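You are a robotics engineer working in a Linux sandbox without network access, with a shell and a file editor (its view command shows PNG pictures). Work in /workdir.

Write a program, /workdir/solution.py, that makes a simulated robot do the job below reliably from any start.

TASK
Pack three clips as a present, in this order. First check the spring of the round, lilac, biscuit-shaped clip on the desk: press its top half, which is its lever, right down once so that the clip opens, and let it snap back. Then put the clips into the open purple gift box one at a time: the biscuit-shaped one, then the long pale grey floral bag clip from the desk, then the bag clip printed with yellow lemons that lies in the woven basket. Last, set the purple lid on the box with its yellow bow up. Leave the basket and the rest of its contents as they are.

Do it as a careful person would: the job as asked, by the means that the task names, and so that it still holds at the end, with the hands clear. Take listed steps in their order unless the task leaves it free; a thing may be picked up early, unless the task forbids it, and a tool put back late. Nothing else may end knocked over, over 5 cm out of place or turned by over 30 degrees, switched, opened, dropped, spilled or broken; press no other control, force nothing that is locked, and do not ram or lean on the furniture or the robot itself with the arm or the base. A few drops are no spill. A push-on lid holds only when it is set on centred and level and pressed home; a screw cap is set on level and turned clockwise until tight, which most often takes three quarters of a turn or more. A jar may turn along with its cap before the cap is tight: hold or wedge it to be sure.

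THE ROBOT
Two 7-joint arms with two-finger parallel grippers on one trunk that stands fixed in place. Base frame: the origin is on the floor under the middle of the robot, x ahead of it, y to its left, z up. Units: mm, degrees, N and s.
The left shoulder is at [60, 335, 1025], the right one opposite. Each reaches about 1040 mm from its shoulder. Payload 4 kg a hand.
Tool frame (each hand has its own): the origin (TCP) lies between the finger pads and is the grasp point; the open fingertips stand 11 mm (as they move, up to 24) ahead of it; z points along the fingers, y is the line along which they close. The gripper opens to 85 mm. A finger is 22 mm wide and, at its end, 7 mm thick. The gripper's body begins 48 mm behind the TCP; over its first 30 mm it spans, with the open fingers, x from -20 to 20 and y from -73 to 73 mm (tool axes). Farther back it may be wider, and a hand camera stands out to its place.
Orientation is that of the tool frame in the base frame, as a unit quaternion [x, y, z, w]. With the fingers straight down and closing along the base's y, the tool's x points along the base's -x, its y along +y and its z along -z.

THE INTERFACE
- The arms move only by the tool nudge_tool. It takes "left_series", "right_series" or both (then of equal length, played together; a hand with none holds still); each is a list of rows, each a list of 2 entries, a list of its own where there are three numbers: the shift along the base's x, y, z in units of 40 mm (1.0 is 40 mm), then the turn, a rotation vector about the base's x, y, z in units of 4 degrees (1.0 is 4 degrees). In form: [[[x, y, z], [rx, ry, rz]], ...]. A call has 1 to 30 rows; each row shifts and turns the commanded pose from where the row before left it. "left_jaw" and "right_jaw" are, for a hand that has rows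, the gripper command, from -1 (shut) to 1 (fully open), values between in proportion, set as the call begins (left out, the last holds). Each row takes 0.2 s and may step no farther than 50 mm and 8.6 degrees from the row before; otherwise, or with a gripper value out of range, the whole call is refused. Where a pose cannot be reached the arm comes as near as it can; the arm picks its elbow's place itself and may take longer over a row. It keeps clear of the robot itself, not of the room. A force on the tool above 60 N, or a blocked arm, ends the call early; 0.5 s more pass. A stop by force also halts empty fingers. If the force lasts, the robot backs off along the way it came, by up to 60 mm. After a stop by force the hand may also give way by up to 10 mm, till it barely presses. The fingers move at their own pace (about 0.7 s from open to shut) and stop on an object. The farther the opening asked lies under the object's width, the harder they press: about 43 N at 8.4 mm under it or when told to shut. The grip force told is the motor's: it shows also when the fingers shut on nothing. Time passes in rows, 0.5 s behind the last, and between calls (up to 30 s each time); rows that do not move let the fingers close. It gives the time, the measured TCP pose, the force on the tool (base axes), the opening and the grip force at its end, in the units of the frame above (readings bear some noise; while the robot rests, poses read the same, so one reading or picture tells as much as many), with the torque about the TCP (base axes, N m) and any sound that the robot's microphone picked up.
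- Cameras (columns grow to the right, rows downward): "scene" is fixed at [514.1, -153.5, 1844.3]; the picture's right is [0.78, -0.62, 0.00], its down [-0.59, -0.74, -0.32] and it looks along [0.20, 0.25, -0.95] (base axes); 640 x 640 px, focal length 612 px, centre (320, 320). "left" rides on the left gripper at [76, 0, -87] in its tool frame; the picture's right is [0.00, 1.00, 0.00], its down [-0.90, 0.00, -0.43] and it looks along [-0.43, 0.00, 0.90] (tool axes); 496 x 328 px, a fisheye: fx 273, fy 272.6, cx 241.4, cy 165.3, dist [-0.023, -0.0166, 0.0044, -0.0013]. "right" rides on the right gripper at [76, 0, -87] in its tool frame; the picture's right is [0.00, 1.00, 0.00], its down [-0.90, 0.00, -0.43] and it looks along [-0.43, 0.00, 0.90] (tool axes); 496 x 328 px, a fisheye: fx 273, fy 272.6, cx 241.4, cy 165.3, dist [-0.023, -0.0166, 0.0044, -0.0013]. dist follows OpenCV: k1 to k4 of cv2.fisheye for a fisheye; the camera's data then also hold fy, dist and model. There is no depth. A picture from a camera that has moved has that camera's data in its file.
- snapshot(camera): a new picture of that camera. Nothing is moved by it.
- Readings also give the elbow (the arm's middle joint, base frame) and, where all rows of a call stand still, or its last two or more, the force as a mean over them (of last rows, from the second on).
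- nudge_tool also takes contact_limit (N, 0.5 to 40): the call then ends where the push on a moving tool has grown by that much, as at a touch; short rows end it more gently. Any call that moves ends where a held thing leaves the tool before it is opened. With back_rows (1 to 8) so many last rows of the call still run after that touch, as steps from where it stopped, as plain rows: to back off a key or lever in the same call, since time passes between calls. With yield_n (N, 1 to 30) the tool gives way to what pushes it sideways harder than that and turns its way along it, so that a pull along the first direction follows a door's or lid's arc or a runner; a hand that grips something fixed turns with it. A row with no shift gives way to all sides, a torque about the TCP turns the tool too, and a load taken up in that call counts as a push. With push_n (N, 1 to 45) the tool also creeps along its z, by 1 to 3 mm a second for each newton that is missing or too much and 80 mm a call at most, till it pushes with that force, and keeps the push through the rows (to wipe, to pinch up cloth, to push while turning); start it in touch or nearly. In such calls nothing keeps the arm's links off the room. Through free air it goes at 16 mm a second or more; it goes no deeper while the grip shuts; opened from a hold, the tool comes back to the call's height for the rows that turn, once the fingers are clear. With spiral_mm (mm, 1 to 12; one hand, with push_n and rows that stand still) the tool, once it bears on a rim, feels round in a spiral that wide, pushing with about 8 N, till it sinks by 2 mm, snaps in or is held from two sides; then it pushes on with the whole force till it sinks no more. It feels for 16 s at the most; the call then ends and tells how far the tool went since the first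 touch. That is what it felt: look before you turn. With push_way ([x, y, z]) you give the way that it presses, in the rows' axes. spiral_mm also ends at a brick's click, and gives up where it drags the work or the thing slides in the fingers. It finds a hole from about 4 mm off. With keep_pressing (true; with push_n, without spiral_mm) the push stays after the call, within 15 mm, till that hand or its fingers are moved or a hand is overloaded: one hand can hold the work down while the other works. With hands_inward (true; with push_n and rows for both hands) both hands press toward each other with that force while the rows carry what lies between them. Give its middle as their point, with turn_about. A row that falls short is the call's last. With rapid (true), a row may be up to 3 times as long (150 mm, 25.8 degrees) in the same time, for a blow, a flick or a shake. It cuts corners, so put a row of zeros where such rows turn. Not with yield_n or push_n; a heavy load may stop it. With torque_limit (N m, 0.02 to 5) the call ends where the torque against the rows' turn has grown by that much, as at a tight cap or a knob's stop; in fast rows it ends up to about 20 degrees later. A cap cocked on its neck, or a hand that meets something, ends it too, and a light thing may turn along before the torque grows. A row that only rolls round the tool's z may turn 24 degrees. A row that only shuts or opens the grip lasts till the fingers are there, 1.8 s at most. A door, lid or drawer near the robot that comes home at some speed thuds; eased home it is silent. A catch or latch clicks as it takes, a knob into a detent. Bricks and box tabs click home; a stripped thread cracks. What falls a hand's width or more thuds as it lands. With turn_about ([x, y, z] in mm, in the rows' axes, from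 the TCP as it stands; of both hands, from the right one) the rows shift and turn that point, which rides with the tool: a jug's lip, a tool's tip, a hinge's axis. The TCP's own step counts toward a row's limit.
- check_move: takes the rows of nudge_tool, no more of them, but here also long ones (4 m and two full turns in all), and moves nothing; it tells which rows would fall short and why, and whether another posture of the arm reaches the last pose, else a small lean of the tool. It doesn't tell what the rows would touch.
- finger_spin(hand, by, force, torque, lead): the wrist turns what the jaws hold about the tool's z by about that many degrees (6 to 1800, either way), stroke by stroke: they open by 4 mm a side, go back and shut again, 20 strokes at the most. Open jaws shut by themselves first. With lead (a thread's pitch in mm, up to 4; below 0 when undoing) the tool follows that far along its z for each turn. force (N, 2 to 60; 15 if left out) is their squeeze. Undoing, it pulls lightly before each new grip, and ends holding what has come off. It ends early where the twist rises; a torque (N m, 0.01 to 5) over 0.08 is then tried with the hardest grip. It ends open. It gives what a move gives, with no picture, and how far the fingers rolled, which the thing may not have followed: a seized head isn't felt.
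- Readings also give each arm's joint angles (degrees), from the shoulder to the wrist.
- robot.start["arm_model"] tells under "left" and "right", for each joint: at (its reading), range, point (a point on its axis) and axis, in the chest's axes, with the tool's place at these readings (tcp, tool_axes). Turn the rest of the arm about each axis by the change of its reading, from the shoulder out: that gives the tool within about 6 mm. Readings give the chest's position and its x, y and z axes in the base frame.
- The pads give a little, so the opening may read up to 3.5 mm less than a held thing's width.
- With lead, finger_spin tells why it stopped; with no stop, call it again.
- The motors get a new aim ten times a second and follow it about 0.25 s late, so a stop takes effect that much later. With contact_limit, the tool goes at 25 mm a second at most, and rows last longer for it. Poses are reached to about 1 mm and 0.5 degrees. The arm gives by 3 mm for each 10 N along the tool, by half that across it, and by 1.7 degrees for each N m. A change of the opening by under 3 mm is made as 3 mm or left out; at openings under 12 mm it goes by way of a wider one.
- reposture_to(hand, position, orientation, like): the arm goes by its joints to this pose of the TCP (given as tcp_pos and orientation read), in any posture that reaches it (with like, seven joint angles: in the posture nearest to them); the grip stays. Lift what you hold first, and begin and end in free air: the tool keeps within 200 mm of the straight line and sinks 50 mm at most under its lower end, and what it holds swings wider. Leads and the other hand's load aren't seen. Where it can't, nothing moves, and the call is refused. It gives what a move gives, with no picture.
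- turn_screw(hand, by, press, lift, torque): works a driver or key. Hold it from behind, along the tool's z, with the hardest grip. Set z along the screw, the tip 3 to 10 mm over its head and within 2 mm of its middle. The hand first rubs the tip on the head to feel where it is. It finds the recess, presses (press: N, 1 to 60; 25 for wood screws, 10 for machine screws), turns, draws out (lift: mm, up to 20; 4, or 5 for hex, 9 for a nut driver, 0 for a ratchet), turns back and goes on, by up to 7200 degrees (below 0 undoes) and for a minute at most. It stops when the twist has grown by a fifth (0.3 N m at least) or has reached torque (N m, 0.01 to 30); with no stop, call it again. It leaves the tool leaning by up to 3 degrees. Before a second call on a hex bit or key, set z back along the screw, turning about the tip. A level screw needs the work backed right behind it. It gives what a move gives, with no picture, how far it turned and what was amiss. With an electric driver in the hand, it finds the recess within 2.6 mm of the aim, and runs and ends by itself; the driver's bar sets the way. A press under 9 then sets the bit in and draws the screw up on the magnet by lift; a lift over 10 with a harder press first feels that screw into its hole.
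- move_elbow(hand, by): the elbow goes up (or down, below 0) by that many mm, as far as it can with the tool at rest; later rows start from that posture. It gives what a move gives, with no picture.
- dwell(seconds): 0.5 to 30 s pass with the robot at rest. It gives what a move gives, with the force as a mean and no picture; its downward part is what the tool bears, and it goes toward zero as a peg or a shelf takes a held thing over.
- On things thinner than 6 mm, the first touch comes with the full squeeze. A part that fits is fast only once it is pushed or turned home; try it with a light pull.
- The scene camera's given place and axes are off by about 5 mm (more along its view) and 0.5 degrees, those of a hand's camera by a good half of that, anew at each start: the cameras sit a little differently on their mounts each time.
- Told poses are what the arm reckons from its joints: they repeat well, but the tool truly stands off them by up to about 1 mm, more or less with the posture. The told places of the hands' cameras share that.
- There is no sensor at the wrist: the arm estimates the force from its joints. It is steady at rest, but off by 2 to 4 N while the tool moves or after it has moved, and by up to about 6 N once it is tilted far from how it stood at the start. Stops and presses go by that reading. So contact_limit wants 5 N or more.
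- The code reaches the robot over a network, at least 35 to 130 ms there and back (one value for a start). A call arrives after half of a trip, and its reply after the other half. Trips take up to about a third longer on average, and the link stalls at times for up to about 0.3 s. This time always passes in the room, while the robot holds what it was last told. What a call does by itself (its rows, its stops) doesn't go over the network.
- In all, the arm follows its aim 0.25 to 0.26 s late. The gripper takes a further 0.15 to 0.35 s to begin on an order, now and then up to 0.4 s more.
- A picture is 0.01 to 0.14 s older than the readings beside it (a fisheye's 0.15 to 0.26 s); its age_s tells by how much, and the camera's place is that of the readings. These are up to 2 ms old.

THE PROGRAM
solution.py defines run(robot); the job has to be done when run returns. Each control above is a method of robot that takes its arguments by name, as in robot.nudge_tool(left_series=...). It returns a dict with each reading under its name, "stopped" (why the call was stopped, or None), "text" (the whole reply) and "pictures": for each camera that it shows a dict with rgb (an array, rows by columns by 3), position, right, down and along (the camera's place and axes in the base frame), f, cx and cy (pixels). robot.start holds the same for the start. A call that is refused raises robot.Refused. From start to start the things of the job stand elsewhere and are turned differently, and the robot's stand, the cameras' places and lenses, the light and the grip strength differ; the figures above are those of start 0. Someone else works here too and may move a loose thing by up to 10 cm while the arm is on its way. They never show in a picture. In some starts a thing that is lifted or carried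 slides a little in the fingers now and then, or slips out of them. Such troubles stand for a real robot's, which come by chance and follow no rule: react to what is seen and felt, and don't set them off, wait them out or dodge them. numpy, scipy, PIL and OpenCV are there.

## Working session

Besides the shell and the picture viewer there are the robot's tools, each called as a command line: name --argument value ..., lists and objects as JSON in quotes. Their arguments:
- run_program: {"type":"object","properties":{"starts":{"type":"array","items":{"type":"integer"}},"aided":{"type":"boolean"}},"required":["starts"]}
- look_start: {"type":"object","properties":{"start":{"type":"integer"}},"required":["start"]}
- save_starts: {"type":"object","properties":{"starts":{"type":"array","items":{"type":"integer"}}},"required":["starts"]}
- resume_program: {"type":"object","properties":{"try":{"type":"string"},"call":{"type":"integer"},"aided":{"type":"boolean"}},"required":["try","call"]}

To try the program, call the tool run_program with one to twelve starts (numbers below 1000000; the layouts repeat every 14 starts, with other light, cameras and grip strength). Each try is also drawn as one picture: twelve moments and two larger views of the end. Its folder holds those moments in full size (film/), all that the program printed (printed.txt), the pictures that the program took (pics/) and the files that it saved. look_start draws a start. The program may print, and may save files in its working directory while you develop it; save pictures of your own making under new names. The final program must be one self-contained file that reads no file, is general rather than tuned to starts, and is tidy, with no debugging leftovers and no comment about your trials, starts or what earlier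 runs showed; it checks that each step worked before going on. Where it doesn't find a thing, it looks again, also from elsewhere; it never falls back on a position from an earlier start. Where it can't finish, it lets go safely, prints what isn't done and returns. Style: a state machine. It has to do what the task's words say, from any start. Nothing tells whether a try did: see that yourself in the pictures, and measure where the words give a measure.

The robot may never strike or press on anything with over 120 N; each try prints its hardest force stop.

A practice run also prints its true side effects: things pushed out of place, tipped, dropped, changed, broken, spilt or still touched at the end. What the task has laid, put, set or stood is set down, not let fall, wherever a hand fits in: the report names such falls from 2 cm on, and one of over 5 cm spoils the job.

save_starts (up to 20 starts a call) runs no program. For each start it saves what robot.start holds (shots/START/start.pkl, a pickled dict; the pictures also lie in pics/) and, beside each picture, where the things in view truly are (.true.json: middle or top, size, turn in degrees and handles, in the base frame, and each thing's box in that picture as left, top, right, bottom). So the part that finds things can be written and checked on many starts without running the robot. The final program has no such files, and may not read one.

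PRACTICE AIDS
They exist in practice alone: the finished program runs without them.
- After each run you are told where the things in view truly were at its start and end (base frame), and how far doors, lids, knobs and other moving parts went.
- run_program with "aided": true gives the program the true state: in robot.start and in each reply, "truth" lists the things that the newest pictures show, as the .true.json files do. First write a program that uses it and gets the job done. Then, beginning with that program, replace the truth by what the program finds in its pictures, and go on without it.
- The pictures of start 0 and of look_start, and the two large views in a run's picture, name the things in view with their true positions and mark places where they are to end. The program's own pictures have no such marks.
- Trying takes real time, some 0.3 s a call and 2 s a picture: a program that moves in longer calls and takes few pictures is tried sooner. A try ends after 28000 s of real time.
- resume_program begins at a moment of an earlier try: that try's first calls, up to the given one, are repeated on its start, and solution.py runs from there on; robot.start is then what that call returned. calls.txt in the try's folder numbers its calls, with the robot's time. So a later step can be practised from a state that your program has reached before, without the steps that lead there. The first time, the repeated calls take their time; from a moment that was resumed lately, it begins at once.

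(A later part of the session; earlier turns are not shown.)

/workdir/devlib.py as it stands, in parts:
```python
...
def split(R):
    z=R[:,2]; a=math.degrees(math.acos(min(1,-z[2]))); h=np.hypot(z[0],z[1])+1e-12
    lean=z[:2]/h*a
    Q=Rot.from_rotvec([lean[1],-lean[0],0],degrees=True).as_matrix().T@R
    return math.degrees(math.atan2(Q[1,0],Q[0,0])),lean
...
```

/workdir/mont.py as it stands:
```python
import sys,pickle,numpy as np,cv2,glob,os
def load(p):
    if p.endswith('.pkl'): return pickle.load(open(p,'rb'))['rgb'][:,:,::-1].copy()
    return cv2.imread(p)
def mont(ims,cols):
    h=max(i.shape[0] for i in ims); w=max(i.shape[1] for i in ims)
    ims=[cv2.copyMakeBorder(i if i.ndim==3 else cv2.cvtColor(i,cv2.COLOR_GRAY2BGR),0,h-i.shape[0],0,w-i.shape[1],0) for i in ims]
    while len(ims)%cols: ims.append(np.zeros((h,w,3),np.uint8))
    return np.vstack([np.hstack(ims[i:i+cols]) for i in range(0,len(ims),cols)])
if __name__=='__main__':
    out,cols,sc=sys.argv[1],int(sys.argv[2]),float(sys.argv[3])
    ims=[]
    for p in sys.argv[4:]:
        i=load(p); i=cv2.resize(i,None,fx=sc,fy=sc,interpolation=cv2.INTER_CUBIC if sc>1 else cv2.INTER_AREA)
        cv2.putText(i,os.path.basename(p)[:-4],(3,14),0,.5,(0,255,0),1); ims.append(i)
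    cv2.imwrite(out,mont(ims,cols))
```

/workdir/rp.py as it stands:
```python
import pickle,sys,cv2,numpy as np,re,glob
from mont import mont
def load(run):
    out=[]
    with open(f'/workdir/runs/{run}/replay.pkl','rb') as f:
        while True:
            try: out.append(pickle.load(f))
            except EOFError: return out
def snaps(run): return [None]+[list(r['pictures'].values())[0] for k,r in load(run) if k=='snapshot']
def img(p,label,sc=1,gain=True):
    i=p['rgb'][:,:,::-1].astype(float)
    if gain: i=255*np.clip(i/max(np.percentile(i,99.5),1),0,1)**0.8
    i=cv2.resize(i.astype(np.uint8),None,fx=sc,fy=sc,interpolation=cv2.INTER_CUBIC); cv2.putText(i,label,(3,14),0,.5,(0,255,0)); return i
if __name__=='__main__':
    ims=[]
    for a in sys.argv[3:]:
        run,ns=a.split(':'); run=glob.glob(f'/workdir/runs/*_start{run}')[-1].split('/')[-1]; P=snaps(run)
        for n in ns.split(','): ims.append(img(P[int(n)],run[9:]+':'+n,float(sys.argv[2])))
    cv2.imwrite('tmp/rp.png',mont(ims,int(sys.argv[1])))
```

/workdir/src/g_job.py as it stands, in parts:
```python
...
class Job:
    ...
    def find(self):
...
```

run_program --starts '[104,106,107,110,116,117,118,119,120,121,122,123]'

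```text
start 104: the program ran to its end; ended at 297 s after 172 calls; force stops 0; side effects: none; picture: runs/013_start104/film.png
truly, at the start (base frame, mm): biscuit clip lever middle [665.0, 96.0, 770.0], turned to -0.0 degrees (shut 0.0, open 16.0); biscuit shaped clip middle [664.0, 96.0, 764.0], turned -51.0 degrees; gift box middle [707.0, -166.0, 808.0], turned -107.0 degrees; lemon print bag clip middle [880.0, 283.0, 775.0], turned -69.0 degrees; box lid middle [699.0, -495.0, 786.0], turned 134.0 degrees
truly, at the end (base frame, mm): biscuit clip lever middle [719.0, -188.0, 774.0], turned to -0.0 degrees (shut 0.0, open 16.0); gift box middle [708.0, -166.0, 808.0], turned -108.0 degrees; grey floral bag clip middle [698.0, -138.0, 775.0], turned 26.0 degrees; lemon print bag clip middle [721.0, -166.0, 786.0], turned -143.0 degrees; box lid middle [709.0, -166.0, 857.0], turned 161.0 degrees
truly, parts that move: biscuit clip lever turns from 0 (shut) to 16 (open) degrees: -0 at the start, -0 to 16 on the way, -0 at the end; grey floral bag clip lever turns from 0 (shut) to 20 (open) degrees: -0 at the start, -0 to 0.9 on the way, -0 at the end; label maker power key slides from 0 (shut) to 2 (open) mm: -0 at the start, -0 to -0 on the way, -0 at the end; label maker print key slides from 0 (shut) to 2 (open) mm: -0 at the start, -0 to -0 on the way, -0 at the end; label maker space key slides from 0 (shut) to 2 (open) mm: -0 at the start, -0 to -0 on the way, -0 at the end; label maker delete key slides from 0 (shut) to 2 (open) mm: -0 at the start, -0 to -0 on the way, -0 at the end; top right drawer cabinet drawer slides from 0 (shut) to 315 (open) mm: 0 at the start, 0 to 0 on the way, 0 at the end; label maker letter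 Z key slides from 0 (shut) to 2 (open) mm: -0 at the start, -0 to -0 on the way, -0 at the end
Setback in STOW: the right hand was stopped: stopped in row 6 (right hand): the held thing left the tool; the commanded pose is now the measured one
Setback in CAP: the lid met no box steps done: 5

start 106: the program ran to its end; ended at 237 s after 131 calls; force stops 0; side effects: none; picture: runs/013_start106/film.png
truly, at the start (base frame, mm): biscuit clip lever middle [557.0, 115.0, 770.0], turned to -0.0 degrees (shut 0.0, open 16.0); gift box middle [541.0, -23.0, 808.0], turned 166.0 degrees; grey floral bag clip middle [804.0, -186.0, 765.0], turned -142.0 degrees; box lid middle [731.0, -527.0, 786.0], turned 102.0 degrees
truly, at the end (base frame, mm): biscuit clip lever middle [559.0, -10.0, 774.0], turned to -0.0 degrees (shut 0.0, open 16.0); gift box middle [539.0, -22.0, 808.0], turned 166.0 degrees; grey floral bag clip middle [504.0, -44.0, 769.0], turned 121.0 degrees; lemon print bag clip middle [535.0, -29.0, 781.0], turned -152.0 degrees; box lid middle [539.0, -22.0, 857.0], turned -14.0 degrees
truly, parts that move: biscuit clip lever turns from 0 (shut) to 16 (open) degrees: -0 at the start, -0 to 16 on the way, -0 at the end; grey floral bag clip lever turns from 0 (shut) to 20 (open) degrees: -0 at the start, -0 to -0 on the way, -0 at the end; lemon print bag clip lever turns from 0 (shut) to 20 (open) degrees: -0 at the start, -0 to -0 on the way, -0 at the end; correction tape supply reel turns from 0 (shut) to 360 (open) degrees: -0 at the start, -0 to -0 on the way, -0 at the end; label maker power key slides from 0 (shut) to 2 (open) mm: -0 at the start, -0 to -0 on the way, -0 at the end; label maker print key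 slides from 0 (shut) to 2 (open) mm: -0 at the start, -0 to -0 on the way, -0 at the end; label maker space key slides from 0 (shut) to 2 (open) mm: -0 at the start, -0 to -0 on the way, -0 at the end; label maker letter Z key slides from 0 (shut) to 2 (open) mm: -0 at the start, -0 to -0 on the way, -0 at the end
 steps done: 5

start 107: the program ran to its end; ended at 254 s after 139 calls; force stops 0; side effects: none; picture: runs/013_start107/film.png
truly, at the start (base frame, mm): biscuit clip lever middle [569.0, 25.0, 770.0], turned to -0.0 degrees (shut 0.0, open 16.0); biscuit shaped clip middle [569.0, 26.0, 764.0], turned 139.0 degrees; gift box middle [546.0, -128.0, 808.0], turned -16.0 degrees; grey floral bag clip middle [830.0, -219.0, 765.0], turned 71.0 degrees; lemon print bag clip middle [830.0, 233.0, 775.0], turned -69.0 degrees; box lid middle [731.0, -503.0, 786.0], turned -142.0 degrees
truly, at the end (base frame, mm): biscuit clip lever middle [569.0, -116.0, 774.0], turned to -0.0 degrees (shut 0.0, open 16.0); gift box middle [547.0, -128.0, 808.0], turned -16.0 degrees; box lid middle [548.0, -128.0, 857.0], turned 164.0 degrees; grey floral bag clip lever middle [540.0, -149.0, 776.0], turned to -0.0 degrees (shut 0.0, open 20.0); lemon print bag clip lever middle [564.0, -111.0, 789.0], turned to -0.0 degrees (shut 0.0, open 20.0)
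truly, parts that move: biscuit clip lever turns from 0 (shut) to 16 (open) degrees: -0 at the start, -0 to 16 on the way, -0 at the end; grey floral bag clip lever turns from 0 (shut) to 20 (open) degrees: -0 at the start, -0 to -0 on the way, -0 at the end; label maker power key slides from 0 (shut) to 2 (open) mm: -0 at the start, -0 to -0 on the way, -0 at the end; label maker print key slides from 0 (shut) to 2 (open) mm: -0 at the start, -0 to -0 on the way, -0 at the end; lemon print bag clip lever turns from 0 (shut) to 20 (open) degrees: -0 at the start, -0 to -0 on the way, -0 at the end; correction tape supply reel turns from 0 (shut) to 360 (open) degrees: -0 at the start, -0 to -0 on the way, -0 at the end; label maker space key slides from 0 (shut) to 2 (open) mm: -0 at the start, -0 to -0 on the way, -0 at the end; label maker delete key slides from 0 (shut) to 2 (open) mm: -0 at the start, -0 to -0 on the way, -0 at the end
Setback in PICK: the lid is no longer where it was steps done: 5

start 110: the program ran to its end; ended at 254 s after 131 calls; force stops 0; side effects: none; picture: runs/013_start110/film.png
truly, at the start (base frame, mm): biscuit clip lever middle [733.0, -19.0, 770.0], turned to -0.0 degrees (shut 0.0, open 16.0); gift box middle [600.0, -64.0, 808.0], turned -123.0 degrees; grey floral bag clip middle [785.0, -194.0, 765.0], turned 64.0 degrees; lemon print bag clip middle [880.0, 283.0, 775.0], turned -69.0 degrees; box lid middle [766.0, -425.0, 786.0], turned 160.0 degrees
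truly, at the end (base frame, mm): biscuit clip lever middle [606.0, -89.0, 774.0], turned to -0.0 degrees (shut 0.0, open 16.0); gift box middle [600.0, -63.0, 808.0], turned -124.0 degrees; lemon print bag clip middle [605.0, -56.0, 789.0], turned 117.0 degrees; box lid middle [600.0, -63.0, 857.0], turned -125.0 degrees
truly, parts that move: biscuit clip lever turns from 0 (shut) to 16 (open) degrees: -0 at the start, -0 to 16 on the way, -0 at the end; grey floral bag clip lever turns from 0 (shut) to 20 (open) degrees: -0 at the start, -0 to 2.9 on the way, -0 at the end; lemon print bag clip lever turns from 0 (shut) to 20 (open) degrees: -0 at the start, -0 to -0 on the way, -0 at the end; label maker power key slides from 0 (shut) to 2 (open) mm: -0 at the start, -0 to -0 on the way, -0 at the end; label maker print key slides from 0 (shut) to 2 (open) mm: -0 at the start, -0 to -0 on the way, -0 at the end; label maker space key slides from 0 (shut) to 2 (open) mm: -0 at the start, -0 to -0 on the way, -0 at the end; label maker delete key slides from 0 (shut) to 2 (open) mm: -0 at the start, -0 to -0 on the way, -0 at the end; label maker letter Z key slides from 0 (shut) to 2 (open) mm: -0 at the start, -0 to -0 on the way, -0 at the end
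 steps done: 5

start 116: the program ran to its end; ended at 253 s after 138 calls; force stops 0; side effects: none; picture: runs/013_start116/film.png
truly, at the start (base frame, mm): biscuit clip lever middle [641.0, 160.0, 770.0], turned to -0.0 degrees (shut 0.0, open 16.0); gift box middle [597.0, -5.0, 808.0], turned 138.0 degrees; grey floral bag clip middle [763.0, -39.0, 765.0], turned 111.0 degrees; lemon print bag clip middle [830.0, 283.0, 775.0], turned -69.0 degrees; box lid middle [670.0, -245.0, 786.0], turned -143.0 degrees
truly, at the end (base frame, mm): biscuit clip lever middle [601.0, -9.0, 774.0], turned to -0.0 degrees (shut 0.0, open 16.0); gift box middle [598.0, -6.0, 808.0], turned 138.0 degrees; grey floral bag clip middle [592.0, 28.0, 769.0], turned 94.0 degrees; lemon print bag clip middle [606.0, -5.0, 782.0], turned -88.0 degrees; box lid middle [598.0, -6.0, 857.0], turned 47.0 degrees
truly, parts that move: biscuit clip lever turns from 0 (shut) to 16 (open) degrees: -0 at the start, -0 to 16 on the way, -0 at the end; grey floral bag clip lever turns from 0 (shut) to 20 (open) degrees: -0 at the start, -0 to -0 on the way, -0 at the end; lemon print bag clip lever turns from 0 (shut) to 20 (open) degrees: -0 at the start, -0 to -0 on the way, -0 at the end; correction tape supply reel turns from 0 (shut) to 360 (open) degrees: -0 at the start, -0 to -0 on the way, -0 at the end; label maker power key slides from 0 (shut) to 2 (open) mm: -0 at the start, -0 to -0 on the way, -0 at the end; correction tape takeup reel turns from 0 (shut) to 360 (open) degrees: -0 at the start, -0 to -0 on the way, -0 at the end; label maker print key slides from 0 (shut) to 2 (open) mm: -0 at the start, -0 to -0 on the way, -0 at the end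; label maker delete key slides from 0 (shut) to 2 (open) mm: -0 at the start, -0 to -0 on the way, -0 at the end
Setback in STOW: the left hand was stopped: stopped in row 15 (left hand): the held thing left the tool; the commanded pose is now the measured one
Setback in PICK: the left hand was stopped: stopped in row 4 (left hand): the held thing left the tool; the commanded pose is now the measured one steps done: 5

start 117: the program ran to its end; ended at 229 s after 130 calls; force stops 0; side effects: none; picture: runs/013_start117/film.png
truly, at the start (base frame, mm): biscuit clip lever middle [682.0, 171.0, 770.0], turned to -0.0 degrees (shut 0.0, open 16.0); biscuit shaped clip middle [682.0, 172.0, 764.0], turned -137.0 degrees; gift box middle [602.0, -22.0, 808.0], turned -84.0 degrees; grey floral bag clip middle [738.0, -80.0, 765.0], turned -62.0 degrees; lemon print bag clip middle [830.0, 283.0, 775.0], turned -69.0 degrees; box lid middle [770.0, -263.0, 786.0], turned 170.0 degrees
truly, at the end (base frame, mm): biscuit clip lever middle [620.0, -37.0, 774.0], turned to -0.0 degrees (shut 0.0, open 16.0); gift box middle [602.0, -22.0, 808.0], turned -84.0 degrees; box lid middle [602.0, -23.0, 857.0], turned -174.0 degrees
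truly, parts that move: biscuit clip lever turns from 0 (shut) to 16 (open) degrees: -0 at the start, -0 to 16 on the way, -0 at the end; grey floral bag clip lever turns from 0 (shut) to 20 (open) degrees: -0 at the start, -0 to -0 on the way, -0 at the end; lemon print bag clip lever turns from 0 (shut) to 20 (open) degrees: -0 at the start, -0 to -0 on the way, -0 at the end; label maker power key slides from 0 (shut) to 2 (open) mm: -0 at the start, -0 to -0 on the way, -0 at the end; correction tape supply reel turns from 0 (shut) to 360 (open) degrees: -0 at the start, -0 to -0 on the way, 0 at the end; label maker space key slides from 0 (shut) to 2 (open) mm: -0 at the start, -0 to -0 on the way, -0 at the end; label maker print key slides from 0 (shut) to 2 (open) mm: -0 at the start, -0 to -0 on the way, -0 at the end; label maker letter Z key slides from 0 (shut) to 2 (open) mm: -0 at the start, -0 to -0 on the way, -0 at the end
 steps done: 5

start 118: the program ran to its end; ended at 293 s after 165 calls; force stops 0; side effects: none; picture: runs/013_start118/film.png
truly, at the start (base frame, mm): biscuit clip lever middle [665.0, 96.0, 770.0], turned to -0.0 degrees (shut 0.0, open 16.0); biscuit shaped clip middle [664.0, 96.0, 764.0], turned -51.0 degrees; gift box middle [707.0, -166.0, 808.0], turned -107.0 degrees; lemon print bag clip middle [880.0, 283.0, 775.0], turned -69.0 degrees; box lid middle [699.0, -495.0, 786.0], turned 134.0 degrees
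truly, at the end (base frame, mm): biscuit clip lever middle [719.0, -190.0, 774.0], turned to -0.0 degrees (shut 0.0, open 16.0); gift box middle [708.0, -167.0, 808.0], turned -108.0 degrees; lemon print bag clip middle [721.0, -176.0, 785.0], turned -142.0 degrees; box lid middle [708.0, -167.0, 857.0], turned 162.0 degrees
truly, parts that move: biscuit clip lever turns from 0 (shut) to 16 (open) degrees: -0 at the start, -0 to 16 on the way, -0 at the end; grey floral bag clip lever turns from 0 (shut) to 20 (open) degrees: -0 at the start, -0 to -0 on the way, -0 at the end; label maker power key slides from 0 (shut) to 2 (open) mm: -0 at the start, -0 to -0 on the way, -0 at the end; label maker print key slides from 0 (shut) to 2 (open) mm: -0 at the start, -0 to -0 on the way, -0 at the end; label maker space key slides from 0 (shut) to 2 (open) mm: -0 at the start, -0 to -0 on the way, -0 at the end; label maker delete key slides from 0 (shut) to 2 (open) mm: -0 at the start, -0 to -0 on the way, -0 at the end; top right drawer cabinet drawer slides from 0 (shut) to 315 (open) mm: 0 at the start, 0 to 0 on the way, 0 at the end; label maker letter Z key slides from 0 (shut) to 2 (open) mm: -0 at the start, -0 to -0 on the way, -0 at the end
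 steps done: 5

start 119: the program ran to its end; ended at 316 s after 170 calls; force stops 0; side effects: none; picture: runs/013_start119/film.png
truly, at the start (base frame, mm): biscuit clip lever middle [487.0, 140.0, 770.0], turned to -0.0 degrees (shut 0.0, open 16.0); biscuit shaped clip middle [487.0, 139.0, 764.0], turned 13.0 degrees; gift box middle [534.0, -63.0, 808.0], turned 80.0 degrees; grey floral bag clip middle [684.0, -137.0, 765.0], turned -103.0 degrees; lemon print bag clip middle [780.0, 333.0, 775.0], turned -69.0 degrees; box lid middle [500.0, -260.0, 786.0], turned 117.0 degrees
truly, at the end (base frame, mm): biscuit clip lever middle [548.0, -81.0, 774.0], turned to -0.0 degrees (shut 0.0, open 16.0); gift box middle [535.0, -63.0, 808.0], turned 80.0 degrees; box lid middle [535.0, -63.0, 857.0], turned -10.0 degrees; floral pocket mirror middle [741.0, 455.0, 765.0], turned -130.0 degrees; lemon print bag clip lever middle [546.0, -72.0, 788.0], turned to -0.0 degrees (shut 0.0, open 20.0)
truly, parts that move: biscuit clip lever turns from 0 (shut) to 16 (open) degrees: -0 at the start, -0 to 16 on the way, -0 at the end; grey floral bag clip lever turns from 0 (shut) to 20 (open) degrees: -0 at the start, -0 to -0 on the way, -0 at the end; top right drawer cabinet drawer slides from 0 (shut) to 315 (open) mm: 0 at the start, 0 to 0 on the way, 0 at the end; label maker power key slides from 0 (shut) to 2 (open) mm: -0 at the start, -0 to -0 on the way, -0 at the end; label maker print key slides from 0 (shut) to 2 (open) mm: -0 at the start, -0 to -0 on the way, -0 at the end; label maker space key slides from 0 (shut) to 2 (open) mm: -0 at the start, -0 to -0 on the way, -0 at the end; label maker delete key slides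 from 0 (shut) to 2 (open) mm: -0 at the start, -0 to -0 on the way, -0 at the end; lemon print bag clip lever turns from 0 (shut) to 20 (open) degrees: -0 at the start, -0 to -0 on the way, -0 at the end
Setback in STOW: the left hand was stopped: stopped in row 9 (left hand): the held thing left the tool; the commanded pose is now the measured one
Setback in PICK: the left hand was stopped: stopped in row 1 (left hand): the held thing left the tool; the commanded pose is now the measured one steps done: 5

start 120: the program ran to its end; ended at 269 s after 142 calls; force stops 0; side effects: none; picture: runs/013_start120/film.png
truly, at the start (base frame, mm): biscuit clip lever middle [557.0, 115.0, 770.0], turned to -0.0 degrees (shut 0.0, open 16.0); gift box middle [541.0, -23.0, 808.0], turned 166.0 degrees; grey floral bag clip middle [804.0, -186.0, 765.0], turned -142.0 degrees; lemon print bag clip middle [830.0, 283.0, 775.0], turned -69.0 degrees; box lid middle [731.0, -527.0, 786.0], turned 102.0 degrees
truly, at the end (base frame, mm): biscuit clip lever middle [552.0, -41.0, 774.0], turned to -0.0 degrees (shut 0.0, open 16.0); gift box middle [541.0, -23.0, 808.0], turned 166.0 degrees; box lid middle [542.0, -23.0, 857.0], turned 165.0 degrees
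truly, parts that move: biscuit clip lever turns from 0 (shut) to 16 (open) degrees: -0 at the start, -0 to 16 on the way, -0 at the end; grey floral bag clip lever turns from 0 (shut) to 20 (open) degrees: -0 at the start, -0 to -0 on the way, -0 at the end; lemon print bag clip lever turns from 0 (shut) to 20 (open) degrees: -0 at the start, -0 to -0 on the way, -0 at the end; correction tape supply reel turns from 0 (shut) to 360 (open) degrees: -0 at the start, -0 to -0 on the way, 0 at the end; label maker power key slides from 0 (shut) to 2 (open) mm: -0 at the start, -0 to -0 on the way, -0 at the end; label maker print key slides from 0 (shut) to 2 (open) mm: -0 at the start, -0 to -0 on the way, -0 at the end; label maker space key slides from 0 (shut) to 2 (open) mm: -0 at the start, -0 to -0 on the way, -0 at the end; label maker delete key slides from 0 (shut) to 2 (open) mm: -0 at the start, -0 to -0 on the way, -0 at the end
Setback in PICK: the grey floral clip has been moved steps done: 5

start 121: the program ran to its end; ended at 333 s after 183 calls; force stops 0; side effects: none; picture: runs/013_start121/film.png
truly, at the start (base frame, mm): biscuit clip lever middle [569.0, 25.0, 770.0], turned to -0.0 degrees (shut 0.0, open 16.0); biscuit shaped clip middle [569.0, 26.0, 764.0], turned 139.0 degrees; gift box middle [546.0, -128.0, 808.0], turned -16.0 degrees; grey floral bag clip middle [830.0, -219.0, 765.0], turned 71.0 degrees; lemon print bag clip middle [830.0, 233.0, 775.0], turned -69.0 degrees; box lid middle [731.0, -503.0, 786.0], turned -142.0 degrees
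truly, at the end (base frame, mm): biscuit clip lever middle [558.0, -149.0, 774.0], turned to -0.0 degrees (shut 0.0, open 16.0); gift box middle [546.0, -128.0, 808.0], turned -15.0 degrees; lemon print bag clip middle [558.0, -139.0, 781.0], turned -60.0 degrees; box lid middle [546.0, -127.0, 857.0], turned -15.0 degrees; lemon print bag clip lever middle [556.0, -140.0, 788.0], turned to -0.0 degrees (shut 0.0, open 20.0); grey floral bag clip lever middle [548.0, -107.0, 776.0], turned to -0.0 degrees (shut 0.0, open 20.0)
truly, parts that move: biscuit clip lever turns from 0 (shut) to 16 (open) degrees: -0 at the start, -0 to 16 on the way, -0 at the end; grey floral bag clip lever turns from 0 (shut) to 20 (open) degrees: -0 at the start, -0 to -0 on the way, -0 at the end; lemon print bag clip lever turns from 0 (shut) to 20 (open) degrees: -0 at the start, -0 to -0 on the way, -0 at the end; correction tape supply reel turns from 0 (shut) to 360 (open) degrees: -0 at the start, -0 to -0 on the way, -0 at the end; label maker power key slides from 0 (shut) to 2 (open) mm: -0 at the start, -0 to -0 on the way, -0 at the end; label maker print key slides from 0 (shut) to 2 (open) mm: -0 at the start, -0 to -0 on the way, -0 at the end; label maker space key slides from 0 (shut) to 2 (open) mm: -0 at the start, -0 to -0 on the way, -0 at the end; label maker letter Z key slides from 0 (shut) to 2 (open) mm: -0 at the start, -0 to -0 on the way, -0 at the end
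Setback in STOW: the left hand was stopped: stopped in row 10 (left hand): the held thing left the tool; the commanded pose is now the measured one
Setback in PICK: the lid has been moved
Setback in PICK: the right hand was stopped: stopped in row 4 (right hand): the held thing left the tool; the commanded pose is now the measured one steps done: 5

start 122: the program ran to its end; ended at 263 s after 149 calls; force stops 0; side effects: none; picture: runs/013_start122/film.png
truly, at the start (base frame, mm): biscuit clip lever middle [715.0, 64.0, 770.0], turned to -0.0 degrees (shut 0.0, open 16.0); gift box middle [661.0, -145.0, 808.0], turned 97.0 degrees; grey floral bag clip middle [803.0, -176.0, 765.0], turned -60.0 degrees; lemon print bag clip middle [880.0, 283.0, 775.0], turned -69.0 degrees; box lid middle [635.0, -462.0, 786.0], turned 49.0 degrees
truly, at the end (base frame, mm): biscuit clip lever middle [679.0, -159.0, 774.0], turned to -0.0 degrees (shut 0.0, open 16.0); gift box middle [661.0, -145.0, 808.0], turned 97.0 degrees; lemon print bag clip middle [667.0, -158.0, 784.0], turned 154.0 degrees; box lid middle [661.0, -145.0, 857.0], turned 6.0 degrees; lemon print bag clip lever middle [667.0, -156.0, 791.0], turned to -0.0 degrees (shut 0.0, open 20.0)
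truly, parts that move: biscuit clip lever turns from 0 (shut) to 16 (open) degrees: -0 at the start, -0 to 16 on the way, -0 at the end; grey floral bag clip lever turns from 0 (shut) to 20 (open) degrees: -0 at the start, -0 to -0 on the way, -0 at the end; label maker power key slides from 0 (shut) to 2 (open) mm: -0 at the start, -0 to -0 on the way, -0 at the end; top right drawer cabinet drawer slides from 0 (shut) to 315 (open) mm: 0 at the start, 0 to 0 on the way, 0 at the end; label maker print key slides from 0 (shut) to 2 (open) mm: -0 at the start, -0 to -0 on the way, -0 at the end; label maker space key slides from 0 (shut) to 2 (open) mm: -0 at the start, -0 to -0 on the way, -0 at the end; label maker delete key slides from 0 (shut) to 2 (open) mm: -0 at the start, -0 to -0 on the way, -0 at the end; label maker letter X key slides from 0 (shut) to 2 (open) mm: -0 at the start, -0 to -0 on the way, -0 at the end
Setback in PRESS: the biscuit clip has been moved steps done: 5

start 123: the program ran to its end; ended at 250 s after 142 calls; force stops 0; side effects: none; picture: runs/013_start123/film.png
truly, at the start (base frame, mm): biscuit clip lever middle [685.0, 73.0, 770.0], turned to -0.0 degrees (shut 0.0, open 16.0); biscuit shaped clip middle [686.0, 73.0, 764.0], turned 104.0 degrees; gift box middle [578.0, -40.0, 808.0], turned 89.0 degrees; grey floral bag clip middle [762.0, -146.0, 765.0], turned -160.0 degrees; lemon print bag clip middle [830.0, 283.0, 775.0], turned -69.0 degrees; box lid middle [759.0, -377.0, 786.0], turned 11.0 degrees
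truly, at the end (base frame, mm): biscuit clip lever middle [580.0, 29.0, 774.0], turned to -0.0 degrees (shut 0.0, open 16.0); gift box middle [563.0, 13.0, 808.0], turned 88.0 degrees; lemon print bag clip middle [533.0, 41.0, 773.0], turned -40.0 degrees; box lid middle [563.0, 14.0, 857.0], turned -2.0 degrees
truly, parts that move: biscuit clip lever turns from 0 (shut) to 16 (open) degrees: -0 at the start, -0 to 16 on the way, -0 at the end; grey floral bag clip lever turns from 0 (shut) to 20 (open) degrees: -0 at the start, -0 to -0 on the way, -0 at the end; lemon print bag clip lever turns from 0 (shut) to 20 (open) degrees: -0 at the start, -0 to -0 on the way, -0 at the end; label maker power key slides from 0 (shut) to 2 (open) mm: -0 at the start, -0 to -0 on the way, -0 at the end; label maker print key slides from 0 (shut) to 2 (open) mm: -0 at the start, -0 to -0 on the way, -0 at the end; label maker space key slides from 0 (shut) to 2 (open) mm: -0 at the start, -0 to -0 on the way, -0 at the end; label maker letter Z key slides from 0 (shut) to 2 (open) mm: -0 at the start, -0 to -0 on the way, -0 at the end; label maker delete key slides from 0 (shut) to 2 (open) mm: -0 at the start, -0 to -0 on the way, -0 at the end
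Setback in CALIBRATE: the gift box has been moved steps done: 5
```

```bash
cd /workdir && cat > lastbox.py <<'E'
import sys,re,glob,cv2,rp
from mont import mont
ims=[]
for run in sorted(glob.glob(f'runs/{sys.argv[1]}_*')):
    L=open(run+'/log.txt').read(); k=L.find('Done: put the lemon')
    if k<0: continue
    n=int(re.findall(r'snap (\d+)',L[:k])[-1]); r=run.split('/')[-1]
    ims.append(rp.img(rp.snaps(r)[n],r[9:],1)[:260,100:400])
cv2.imwrite('tmp/rp.png',mont(ims,6))
E
python lastbox.py 013; awk '/^CAP/{f=1} f' runs/013_start104/log.txt | cut -c1-190 | head -60; echo; grep -vE "^    [0-9]+\.[0-9]+ [lr] n|snap" runs/013_start118/log.txt | cut -c1-110 | sed -n '14,60p'
```

```text
CAP ['lid']
    247.5 r n5 [664.4, -361.3, 974.6] h-12 l0 F[-0.1, 0.3, -1.0] g18.0/29.0 q[54, -14, 83, -1]  
    snap 44 right
    251.1 r n10 [750.5, 27.8, 974.0] h-12 l18 F[-0.3, 1.0, -0.2] g18.0/28.8 q[19, -17, 82, -36]  
    snap 45 right
      find gift box (706.9 -167.8 760.0 y72.9 t0.0) d1.4 0.72/0.89
      find gift box (707.6 -164.2 760.1 y72.5 t0.0) d2.3 0.70/0.62
      fit box_has_stayed gift box (707.4 -166.0 759.9 y72.7 t0.0) d1.9 0.70/0.90
    254.2 r n7 [708.1, -165.6, 921.2] h-12 l0 F[0.2, -0.3, 0.6] g18.0/29.3 q[37, -16, 87, -20]  
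    255.2 r n2 [707.2, -166.9, 922.5] h-12 l0 F[1.3, 0.5, -0.4] g18.0/28.3 q[37, -16, 87, -20]  
    256.2 r n2 [707.4, -166.1, 920.3] h-12 l0 F[0.7, 0.1, -0.3] g18.0/29.0 q[37, -16, 87, -20]  
    257.2 r n2 [707.6, -166.3, 921.8] h-12 l0 F[0.8, 0.1, -0.1] g18.0/28.8 q[37, -16, 87, -20]  
    snap 46 right
      fit cap lid (705.2 -166.3 866.6 y161.9 t3.6) d2.4 0.66/0.56
    258.4 r n2 [706.4, -166.9, 920.4] h-11 l4 F[0.0, 0.1, 0.6] g18.0/28.9 q[46, -16, 79, -18]  
    259.4 r n2 [706.2, -166.8, 918.8] h-11 l4 F[0.2, -0.7, 1.3] g18.0/29.1 q[46, -15, 79, -19]  
    260.4 r n2 [706.4, -166.3, 920.4] h-11 l4 F[1.0, 0.1, 0.6] g18.0/28.0 q[47, -16, 78, -18]  
    261.4 r n2 [706.3, -166.2, 919.1] h-11 l4 F[0.1, 0.7, 1.5] g18.0/28.8 q[46, -16, 79, -19]  
    262.4 r n2 [706.4, -167.5, 920.5] h-11 l4 F[-0.2, 1.1, 0.9] g18.0/28.6 q[46, -16, 79, -19]  
    264.9 r n2 [706.8, -165.7, 884.0] h-11 l4 F[-1.4, 0.2, 8.6] g18.0/28.6 q[50, -16, 73, -18] CL 
Setback in CAP: the lid met no box
RECOVER ['lid']
    266.1 r n3 [706.3, -165.9, 943.7] h-11 l4 F[0.0, 1.6, -0.4] g18.0/28.8 q[43, -15, 82, -19]  
    267.2 r n2 [706.4, -166.0, 949.8] h-11 l4 F[-0.9, 1.5, -1.2] g18.0/28.6 q[42, -15, 83, -19]  
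CAP ['lid']
    269.9 r n6 [745.6, 28.7, 974.5] h-12 l17 F[-0.7, 2.7, -0.2] g18.0/28.5 q[20, -16, 82, -36]  
    snap 47 right
    273.4 r n10 [667.0, -362.0, 975.5] h-12 l4 F[0.4, 1.4, -0.4] g17.2/26.9 q[59, -13, 77, -1]  
    snap 48 right
      find gift box (706.5 -163.8 760.1 y72.8 t0.0) d2.9 0.69/0.67
      find gift box (705.8 -167.1 759.9 y73.2 t0.0) d1.8 0.70/1.00
      fit box_has_stayed gift box (706.3 -165.4 759.8 y73.0 t0.0) d1.8 0.68/1.00
    276.7 r n7 [706.6, -166.9, 919.4] h-11 l4 F[-0.4, 2.1, -1.7] g17.2/27.3 q[46, -15, 78, -19]  
    277.7 r n2 [705.5, -167.3, 920.6] h-11 l4 F[0.3, 1.9, -2.4] g17.2/27.0 q[47, -15, 78, -19]  
    278.7 r n2 [706.6, -166.3, 919.5] h-12 l4 F[-0.4, 1.3, -1.1] g17.2/27.0 q[46, -15, 78, -19]  
    279.7 r n2 [706.6, -166.3, 919.6] h-11 l4 F[0.3, 0.7, -1.1] g17.2/27.1 q[46, -15, 78, -19]  
    snap 49 right
      fit cap lid (708.9 -166.1 863.1 y164.4 t2.2) d1.1 0.70/0.57
    280.9 r n2 [707.0, -166.8, 920.7] h-13 l2 F[0.0, 1.3, 0.0] g17.2/26.8 q[41, -15, 83, -21]  
    281.9 r n2 [707.3, -166.7, 922.0] h-13 l2 F[-0.5, 0.9, -0.2] g17.2/27.0 q[41, -15, 83, -21]  
    282.9 r n2 [706.8, -165.6, 920.4] h-13 l2 F[-0.2, 0.8, 0.6] g17.2/26.7 q[41, -15, 83, -21]  
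    283.9 r n2 [707.9, -166.7, 921.4] h-13 l2 F[-0.1, 1.1, -0.2] g17.2/26.6 q[41, -15, 84, -20]  
    285.0 r n2 [706.9, -166.6, 921.4] h-13 l2 F[0.5, 1.0, -0.1] g17.2/27.0 q[41, -15, 83, -21]  
    287.6 r n2 [708.5, -166.0, 886.8] h-13 l2 F[-1.1, 2.0, 3.0] g17.2/27.6 q[45, -15, 78, -20] CL ["stopped in row 2 (right hand): the force on the tool changed by as much as was asked; the 
    289.8 r n6 [708.5, -166.1, 886.0] h-13 l2 F[-0.9, 2.1, 1.5] g26.0/0.0 q[45, -15, 78, -20]  
    291.6 r n2 [708.1, -165.3, 914.9] h-13 l2 F[-0.4, 1.4, 0.8] g26.0/0.0 q[42, -15, 82, -21]  
CHECK ['lid']
FIND ['lid']
    293.0 r n4 [659.7, -153.5, 995.8] h-15 l15 F[0.0, 2.0, 0.4] g85.2/0.0 q[66, -8, 66, -28]  
    snap 50 right
      find lid (719.8 -159.5 800.2 y-108.0 t5.4) d12.7 0.32/1.00
      find lid (708.4 -166.4 831.8 y161.3 t1.6) d0.6 0.79/1.00
      find lid (708.4 -166.4 831.9 y161.3 t1.6) d0.6 0.79/1.00
      find lid (708.4 -166.4 832.0 y161.3 t1.6) d0.6 0.79/1.00
Done: set the lid on the box
RETREAT []
    296.6 r n10 [399.1, -418.5, 1030.1] h-0 l0 F[1.1, 0.5, 0.1] g85.2/0.1 q[103, -3, 71, 19]  

      find biscuit clip (664.6 96.5 759.9 y-0.0 t0.0) d12.1 0.97/1.00
      find biscuit clip (665.1 95.5 760.1 y-0.0 t0.0) d1.1 0.87/1.00
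      lever 1 tail 34 tilt 5.7 0.92/1.00
      find biscuit clip (664.7 95.4 760.0 y33.9 t0.0) d1.1 0.95/1.00
      lever 2 tail 38 tilt 6.4 0.94/1.00
PRESS ['lever']
      find biscuit clip (663.7 96.6 760.0 y38.3 t0.0) d0.9 0.93/1.00
      find biscuit clip (663.9 96.6 760.0 y38.3 t0.0) d0.2 0.77/0.60
Done: press the biscuit clip's lever
FIND ['biscuit clip']
      find biscuit clip (662.6 97.1 759.9 y38.3 t0.0) d1.4 0.92/1.00
PICK ['biscuit clip']
      grasp right [656.4  92.2 787. ] rel 0 lean [  0. -25.   0.] gap 54 cost 0.5
    REPOSTURE
      find biscuit clip (663.4 96.3 759.9 y38.3 t0.0) d1.1 0.89/1.00
      find biscuit clip (663.1 96.1 759.9 y38.3 t0.0) d0.3 0.94/1.00
STOW ['biscuit clip']
      find gift box (706.8 -167.0 760.0 y73.3 t0.1) d0.5 0.90/0.65
      fit box_has_stayed gift box (706.8 -167.1 760.0 y73.3 t0.1) d0.0 0.90/0.65
      find gift box (706.0 -166.8 759.8 y73.2 t0.0) d1.4 0.61/0.50
      fit box_has_stayed gift box (706.0 -166.8 759.6 y73.3 t0.0) d0.0 0.62/0.50
CHECK ['biscuit clip']
      find gift box (706.8 -165.4 759.9 y73.1 t0.0) d1.8 0.83/1.00
FIND ['biscuit clip']
      find biscuit clip (853.8 -171.9 760.0 y-62.3 t0.0) d137.0 0.33/1.00
      find biscuit clip (856.1 -170.5 760.0 y-0.5 t0.0) d8.4 0.32/1.00
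      find biscuit clip (823.8 -190.9 760.0 y-0.0 t0.0) d100.1 0.26/0.62
      find biscuit clip (923.7 -376.4 760.0 y0.1 t0.0) d5.8 0.39/1.00
      find biscuit clip (519.6 -476.7 760.0 y-0.0 t0.0) d3.3 0.03/1.00
      find biscuit clip (445.5 -240.2 760.0 y0.0 t0.0) d74.5 0.27/1.00
      find biscuit clip (448.9 -55.2 760.0 y-0.0 t0.0) d90.0 0.26/1.00
      find biscuit clip (443.1 148.4 760.0 y-0.0 t0.0) d119.6 0.32/0.72
      find biscuit clip (772.2 -490.1 790.0 y0.0 t0.0) d12.7 0.23/1.00
      find biscuit clip (783.4 -239.4 760.0 y-0.0 t0.0) d3.5 0.10/1.00
      find biscuit clip (840.7 -129.5 760.0 y-0.0 t0.0) d143.1 0.24/1.00
      find biscuit clip (780.0 240.9 760.0 y0.0 t0.0) d0.9 0.13/1.00
Done: put the biscuit clip in the box
FIND ['grey floral clip']
      find grey floral clip (848.7 -184.8 760.1 y65.8 t0.0) d8.4 0.64/1.00
PICK ['grey floral clip']
      grasp right [ 852.4 -177.8  788.1] rel -1 lean [  2. -35.   0.] gap 44.0 cost 8.6
      find grey floral clip (849.0 -182.6 760.1 y65.2 t0.0) d2.3 0.62/1.00
      find grey floral clip (849.1 -184.2 760.1 y64.4 t0.0) d1.7 0.62/1.00
STOW ['grey floral clip']
      find gift box (707.6 -165.6 760.0 y73.0 t0.0) d0.9 0.89/0.51
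      fit box_has_stayed gift box (707.6 -165.6 760.0 y73.0 t0.0) d0.0 0.89/0.51
      find gift box (707.3 -166.4 759.8 y73.4 t0.0) d1.2 0.61/0.47
```

View /workdir/tmp/rp.png

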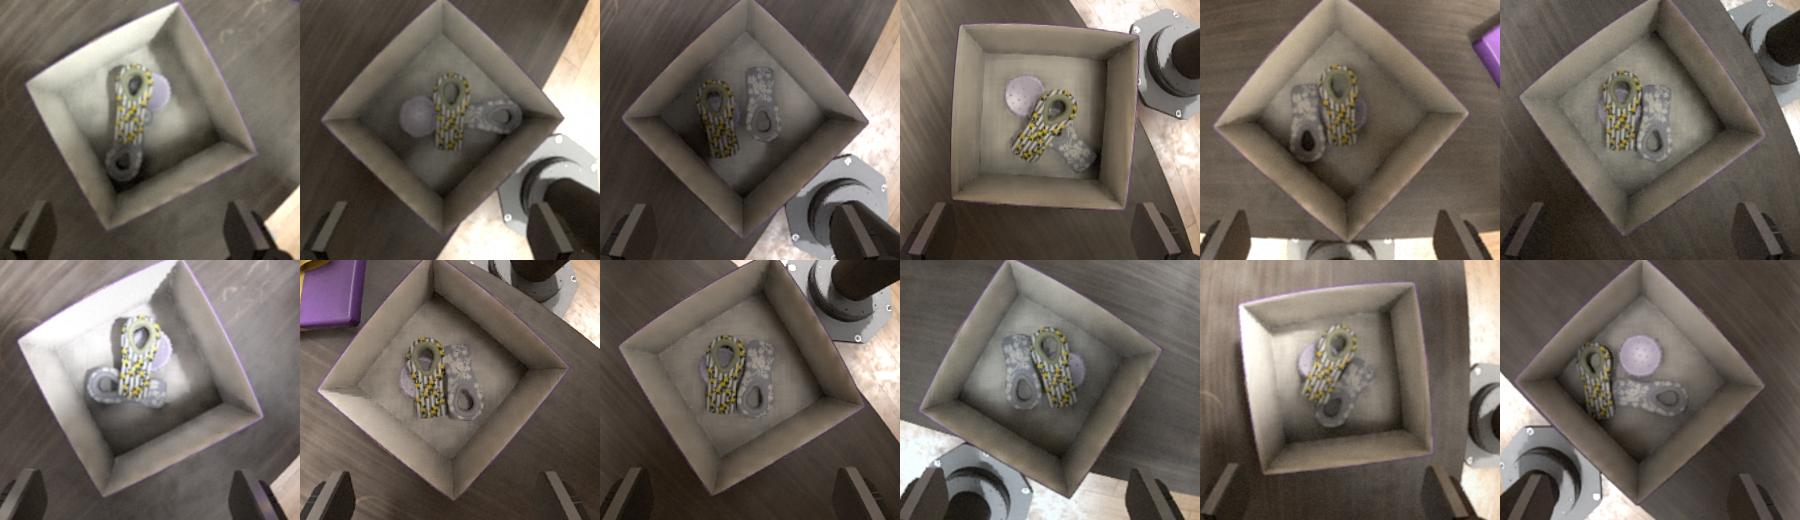

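```bash
cd /workdir && cat > margins.py <<'E'
import glob,re,sys,collections
R=collections.defaultdict(list)
for run in sorted(sum((glob.glob(f'runs/{p}_*') for p in sys.argv[1:]),[])):
    st='';n=0;L=open(run+'/log.txt').read().split('\n')
    for i,l in enumerate(L):
        m=re.match(r'([A-Z_]+) \[',l)
        if m: st=m[1]
        m=re.match(r'\s+snap (\d+)',l)
        if m: n=m[1]
        m=re.match(r'\s+(find|fit \w+) ([a-z ]+) \((.*)\) d([\d.]+) ([\d.]+)/([\d.]+)',l)
        if m:
            c=float(m[5])*min(1,float(m[6])/.6)
            if m[2]=='lid' and st=='FIND' and L[i+1].startswith('      find lid'): continue
            R[st,m[1],m[2]].append((round(c,2),run.split('start')[1]+':'+n,round(float(m[4]))))
for k in sorted(R):
    v=sorted(x for x in R[k] if x[0]>.36 or x[2]<5)
    if v: print(*k,len(v),'med',v[len(v)//2][0],' '.join('%.2f(%s d%d)'%x for x in v[:6]))
E
python margins.py 013; grep -n -B1 "CHECK \['biscuit" -A3 runs/013_start118/log.txt | grep snap; grep -B1 "find grey" runs/013_start118/log.txt | grep snap
```

```text
CALIBRATE find gift box 91 med 0.82 0.36(107:4 d4) 0.38(107:2 d4) 0.60(107:5 d118) 0.67(107:7 d2) 0.69(106:8 d1) 0.71(120:3 d1)
CALIBRATE fit calibrate gift box 24 med 0.82 0.71(106:8 d1) 0.74(107:9 d3) 0.76(120:5 d1) 0.78(110:5 d2) 0.80(104:8 d2) 0.80(106:5 d1)
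CAP find gift box 26 med 0.6 0.40(107:45 d2) 0.43(119:48 d2) 0.50(120:41 d2) 0.54(106:38 d2) 0.55(121:58 d2) 0.56(110:38 d1)
CAP fit box_has_stayed gift box 13 med 0.58 0.52(107:45 d1) 0.52(120:41 d2) 0.55(119:48 d1) 0.56(106:38 d2) 0.58(110:38 d1) 0.58(121:58 d2)
CAP fit cap lid 13 med 0.63 0.51(118:52 d3) 0.58(110:39 d2) 0.59(119:49 d0) 0.60(121:59 d2) 0.62(104:46 d2) 0.63(106:39 d2)
CHECK find biscuit clip 11 med 0.63 0.52(116:18 d12) 0.57(106:20 d1) 0.60(123:24 d1) 0.63(107:24 d2) 0.63(110:20 d2) 0.63(121:27 d2)
CHECK find gift box 41 med 0.83 0.68(106:20 d1) 0.68(107:30 d1) 0.74(106:32 d1) 0.74(121:27 d1) 0.77(120:29 d1) 0.78(122:25 d1)
CHECK find grey floral clip 12 med 0.53 0.39(123:30 d2) 0.43(121:33 d2) 0.44(107:30 d2) 0.44(120:29 d4) 0.50(117:26 d1) 0.51(106:26 d5)
CHECK find lemon clip 12 med 0.51 0.47(107:36 d2) 0.47(121:39 d1) 0.48(106:32 d3) 0.48(118:45 d3) 0.49(116:35 d1) 0.50(122:37 d2)
FIND find biscuit clip 66 med 0.92 0.03(118:26 d3) 0.10(118:31 d4) 0.13(118:33 d1) 0.39(118:25 d6) 0.65(106:10 d1) 0.65(121:10 d2)
FIND find gift box 15 med 0.78 0.72(107:38 d1) 0.73(120:37 d1) 0.74(107:41 d0) 0.77(110:34 d0) 0.77(121:48 d0) 0.78(106:34 d1)
FIND find grey floral clip 15 med 0.86 0.64(118:34 d8) 0.70(116:23 d65) 0.73(107:25 d16) 0.83(119:27 d5) 0.85(116:19 d10) 0.85(122:26 d6)
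FIND find lemon clip 13 med 0.68 0.62(104:34 d6) 0.63(106:27 d5) 0.64(119:37 d6) 0.64(122:32 d5) 0.66(116:30 d12) 0.67(119:33 d6)
FIND find lid 29 med 0.7 0.37(121:51 d18) 0.42(121:44 d1) 0.56(107:40 d0) 0.63(110:33 d10) 0.63(121:53 d5) 0.67(116:36 d12)
FIND fit find basket 13 med 0.48 0.38(106:27 d1) 0.41(116:30 d17) 0.41(122:32 d14) 0.44(104:34 d14) 0.45(119:33 d8) 0.45(123:31 d11)
PICK find biscuit clip 30 med 0.93 0.87(106:17 d1) 0.87(110:17 d0) 0.87(120:17 d1) 0.88(106:16 d1) 0.89(116:17 d1) 0.89(117:17 d1)
PICK find grey floral clip 28 med 0.72 0.51(116:21 d0) 0.56(107:27 d1) 0.60(110:23 d1) 0.62(118:35 d2) 0.62(118:36 d2) 0.62(121:30 d1)
PICK find lemon clip 26 med 0.66 0.51(119:39 d2) 0.62(106:28 d2) 0.62(119:38 d3) 0.64(104:35 d1) 0.64(121:36 d1) 0.65(104:36 d1)
PICK find lid 29 med 0.65 0.27(107:39 d1) 0.33(107:42 d2) 0.34(110:35 d3) 0.40(110:36 d1) 0.41(118:48 d1) 0.45(123:39 d1)
PRESS find biscuit clip 26 med 0.87 0.00(106:13 d0) 0.00(120:13 d0) 0.00(123:17 d0) 0.70(110:13 d1) 0.72(107:17 d1) 0.72(122:18 d0)
STOW find gift box 70 med 0.6 0.23(117:25 d1) 0.27(107:29 d1) 0.36(116:28 d1) 0.36(120:19 d0) 0.36(121:32 d1) 0.41(104:26 d1)
STOW fit box_has_stayed gift box 70 med 0.6 0.23(117:25 d0) 0.27(107:29 d0) 0.36(120:19 d0) 0.38(121:32 d0) 0.39(116:28 d0) 0.42(123:29 d0)
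92-    snap 20 right
    snap 34 right
    snap 35 right
    snap 36 right
```

```bash
cd /workdir && sed -i 's/gain=True):/gain=False):/' rp.py && python rp.py 4 1 118:20,34,36 107:2,4,5,39,42 110:35 121:44 116:21,23; sed -n '4,22p' runs/013_start107/log.txt | grep -vE "^    [0-9]+\.[0-9]+ [lr] n" | cut -c1-200; grep -A3 "snap 44" runs/013_start121/log.txt | cut -c1-120
```

```text
    snap 1 scene
{'basket': '(943.0 194.4 760.0 y3.7 t0.0)', 'lid': '(720.7 -493.9 760.0 y37.9 t0.0)', 'gift box': '(537.6 -121.4 760.0 y74.6 t0.0)', 'biscuit clip': '(556.0 37.0 760.0 y-0.1 t0.0)', 'grey floral clip'
CALIBRATE ['lever']
    snap 2 right
      find gift box (538.3 -125.8 760.0 y74.5 t0.0) d4.5 0.38/0.99
    snap 3 scene
    snap 4 right
      find gift box (535.7 -125.1 760.0 y74.5 t0.0) d4.2 0.36/1.00
    snap 5 right
      find gift box (550.0 -128.3 760.0 y74.6 t0.0) d118.4 0.73/0.49
    snap 6 right
      find gift box (549.2 -128.9 760.0 y74.4 t0.0) d1.0 0.73/1.00
    snap 7 right
    snap 44 right
      find lid (716.0 -416.9 760.3 y-142.7 t0.0) d1.4 0.42/1.00
    251.0 r n15 [399.7, -418.7, 1029.5] h0 l0 F[-1.2, -0.8, -1.4] g85.1/0.1 q[103, -5, 71, 21]  
    snap 45 scene
```

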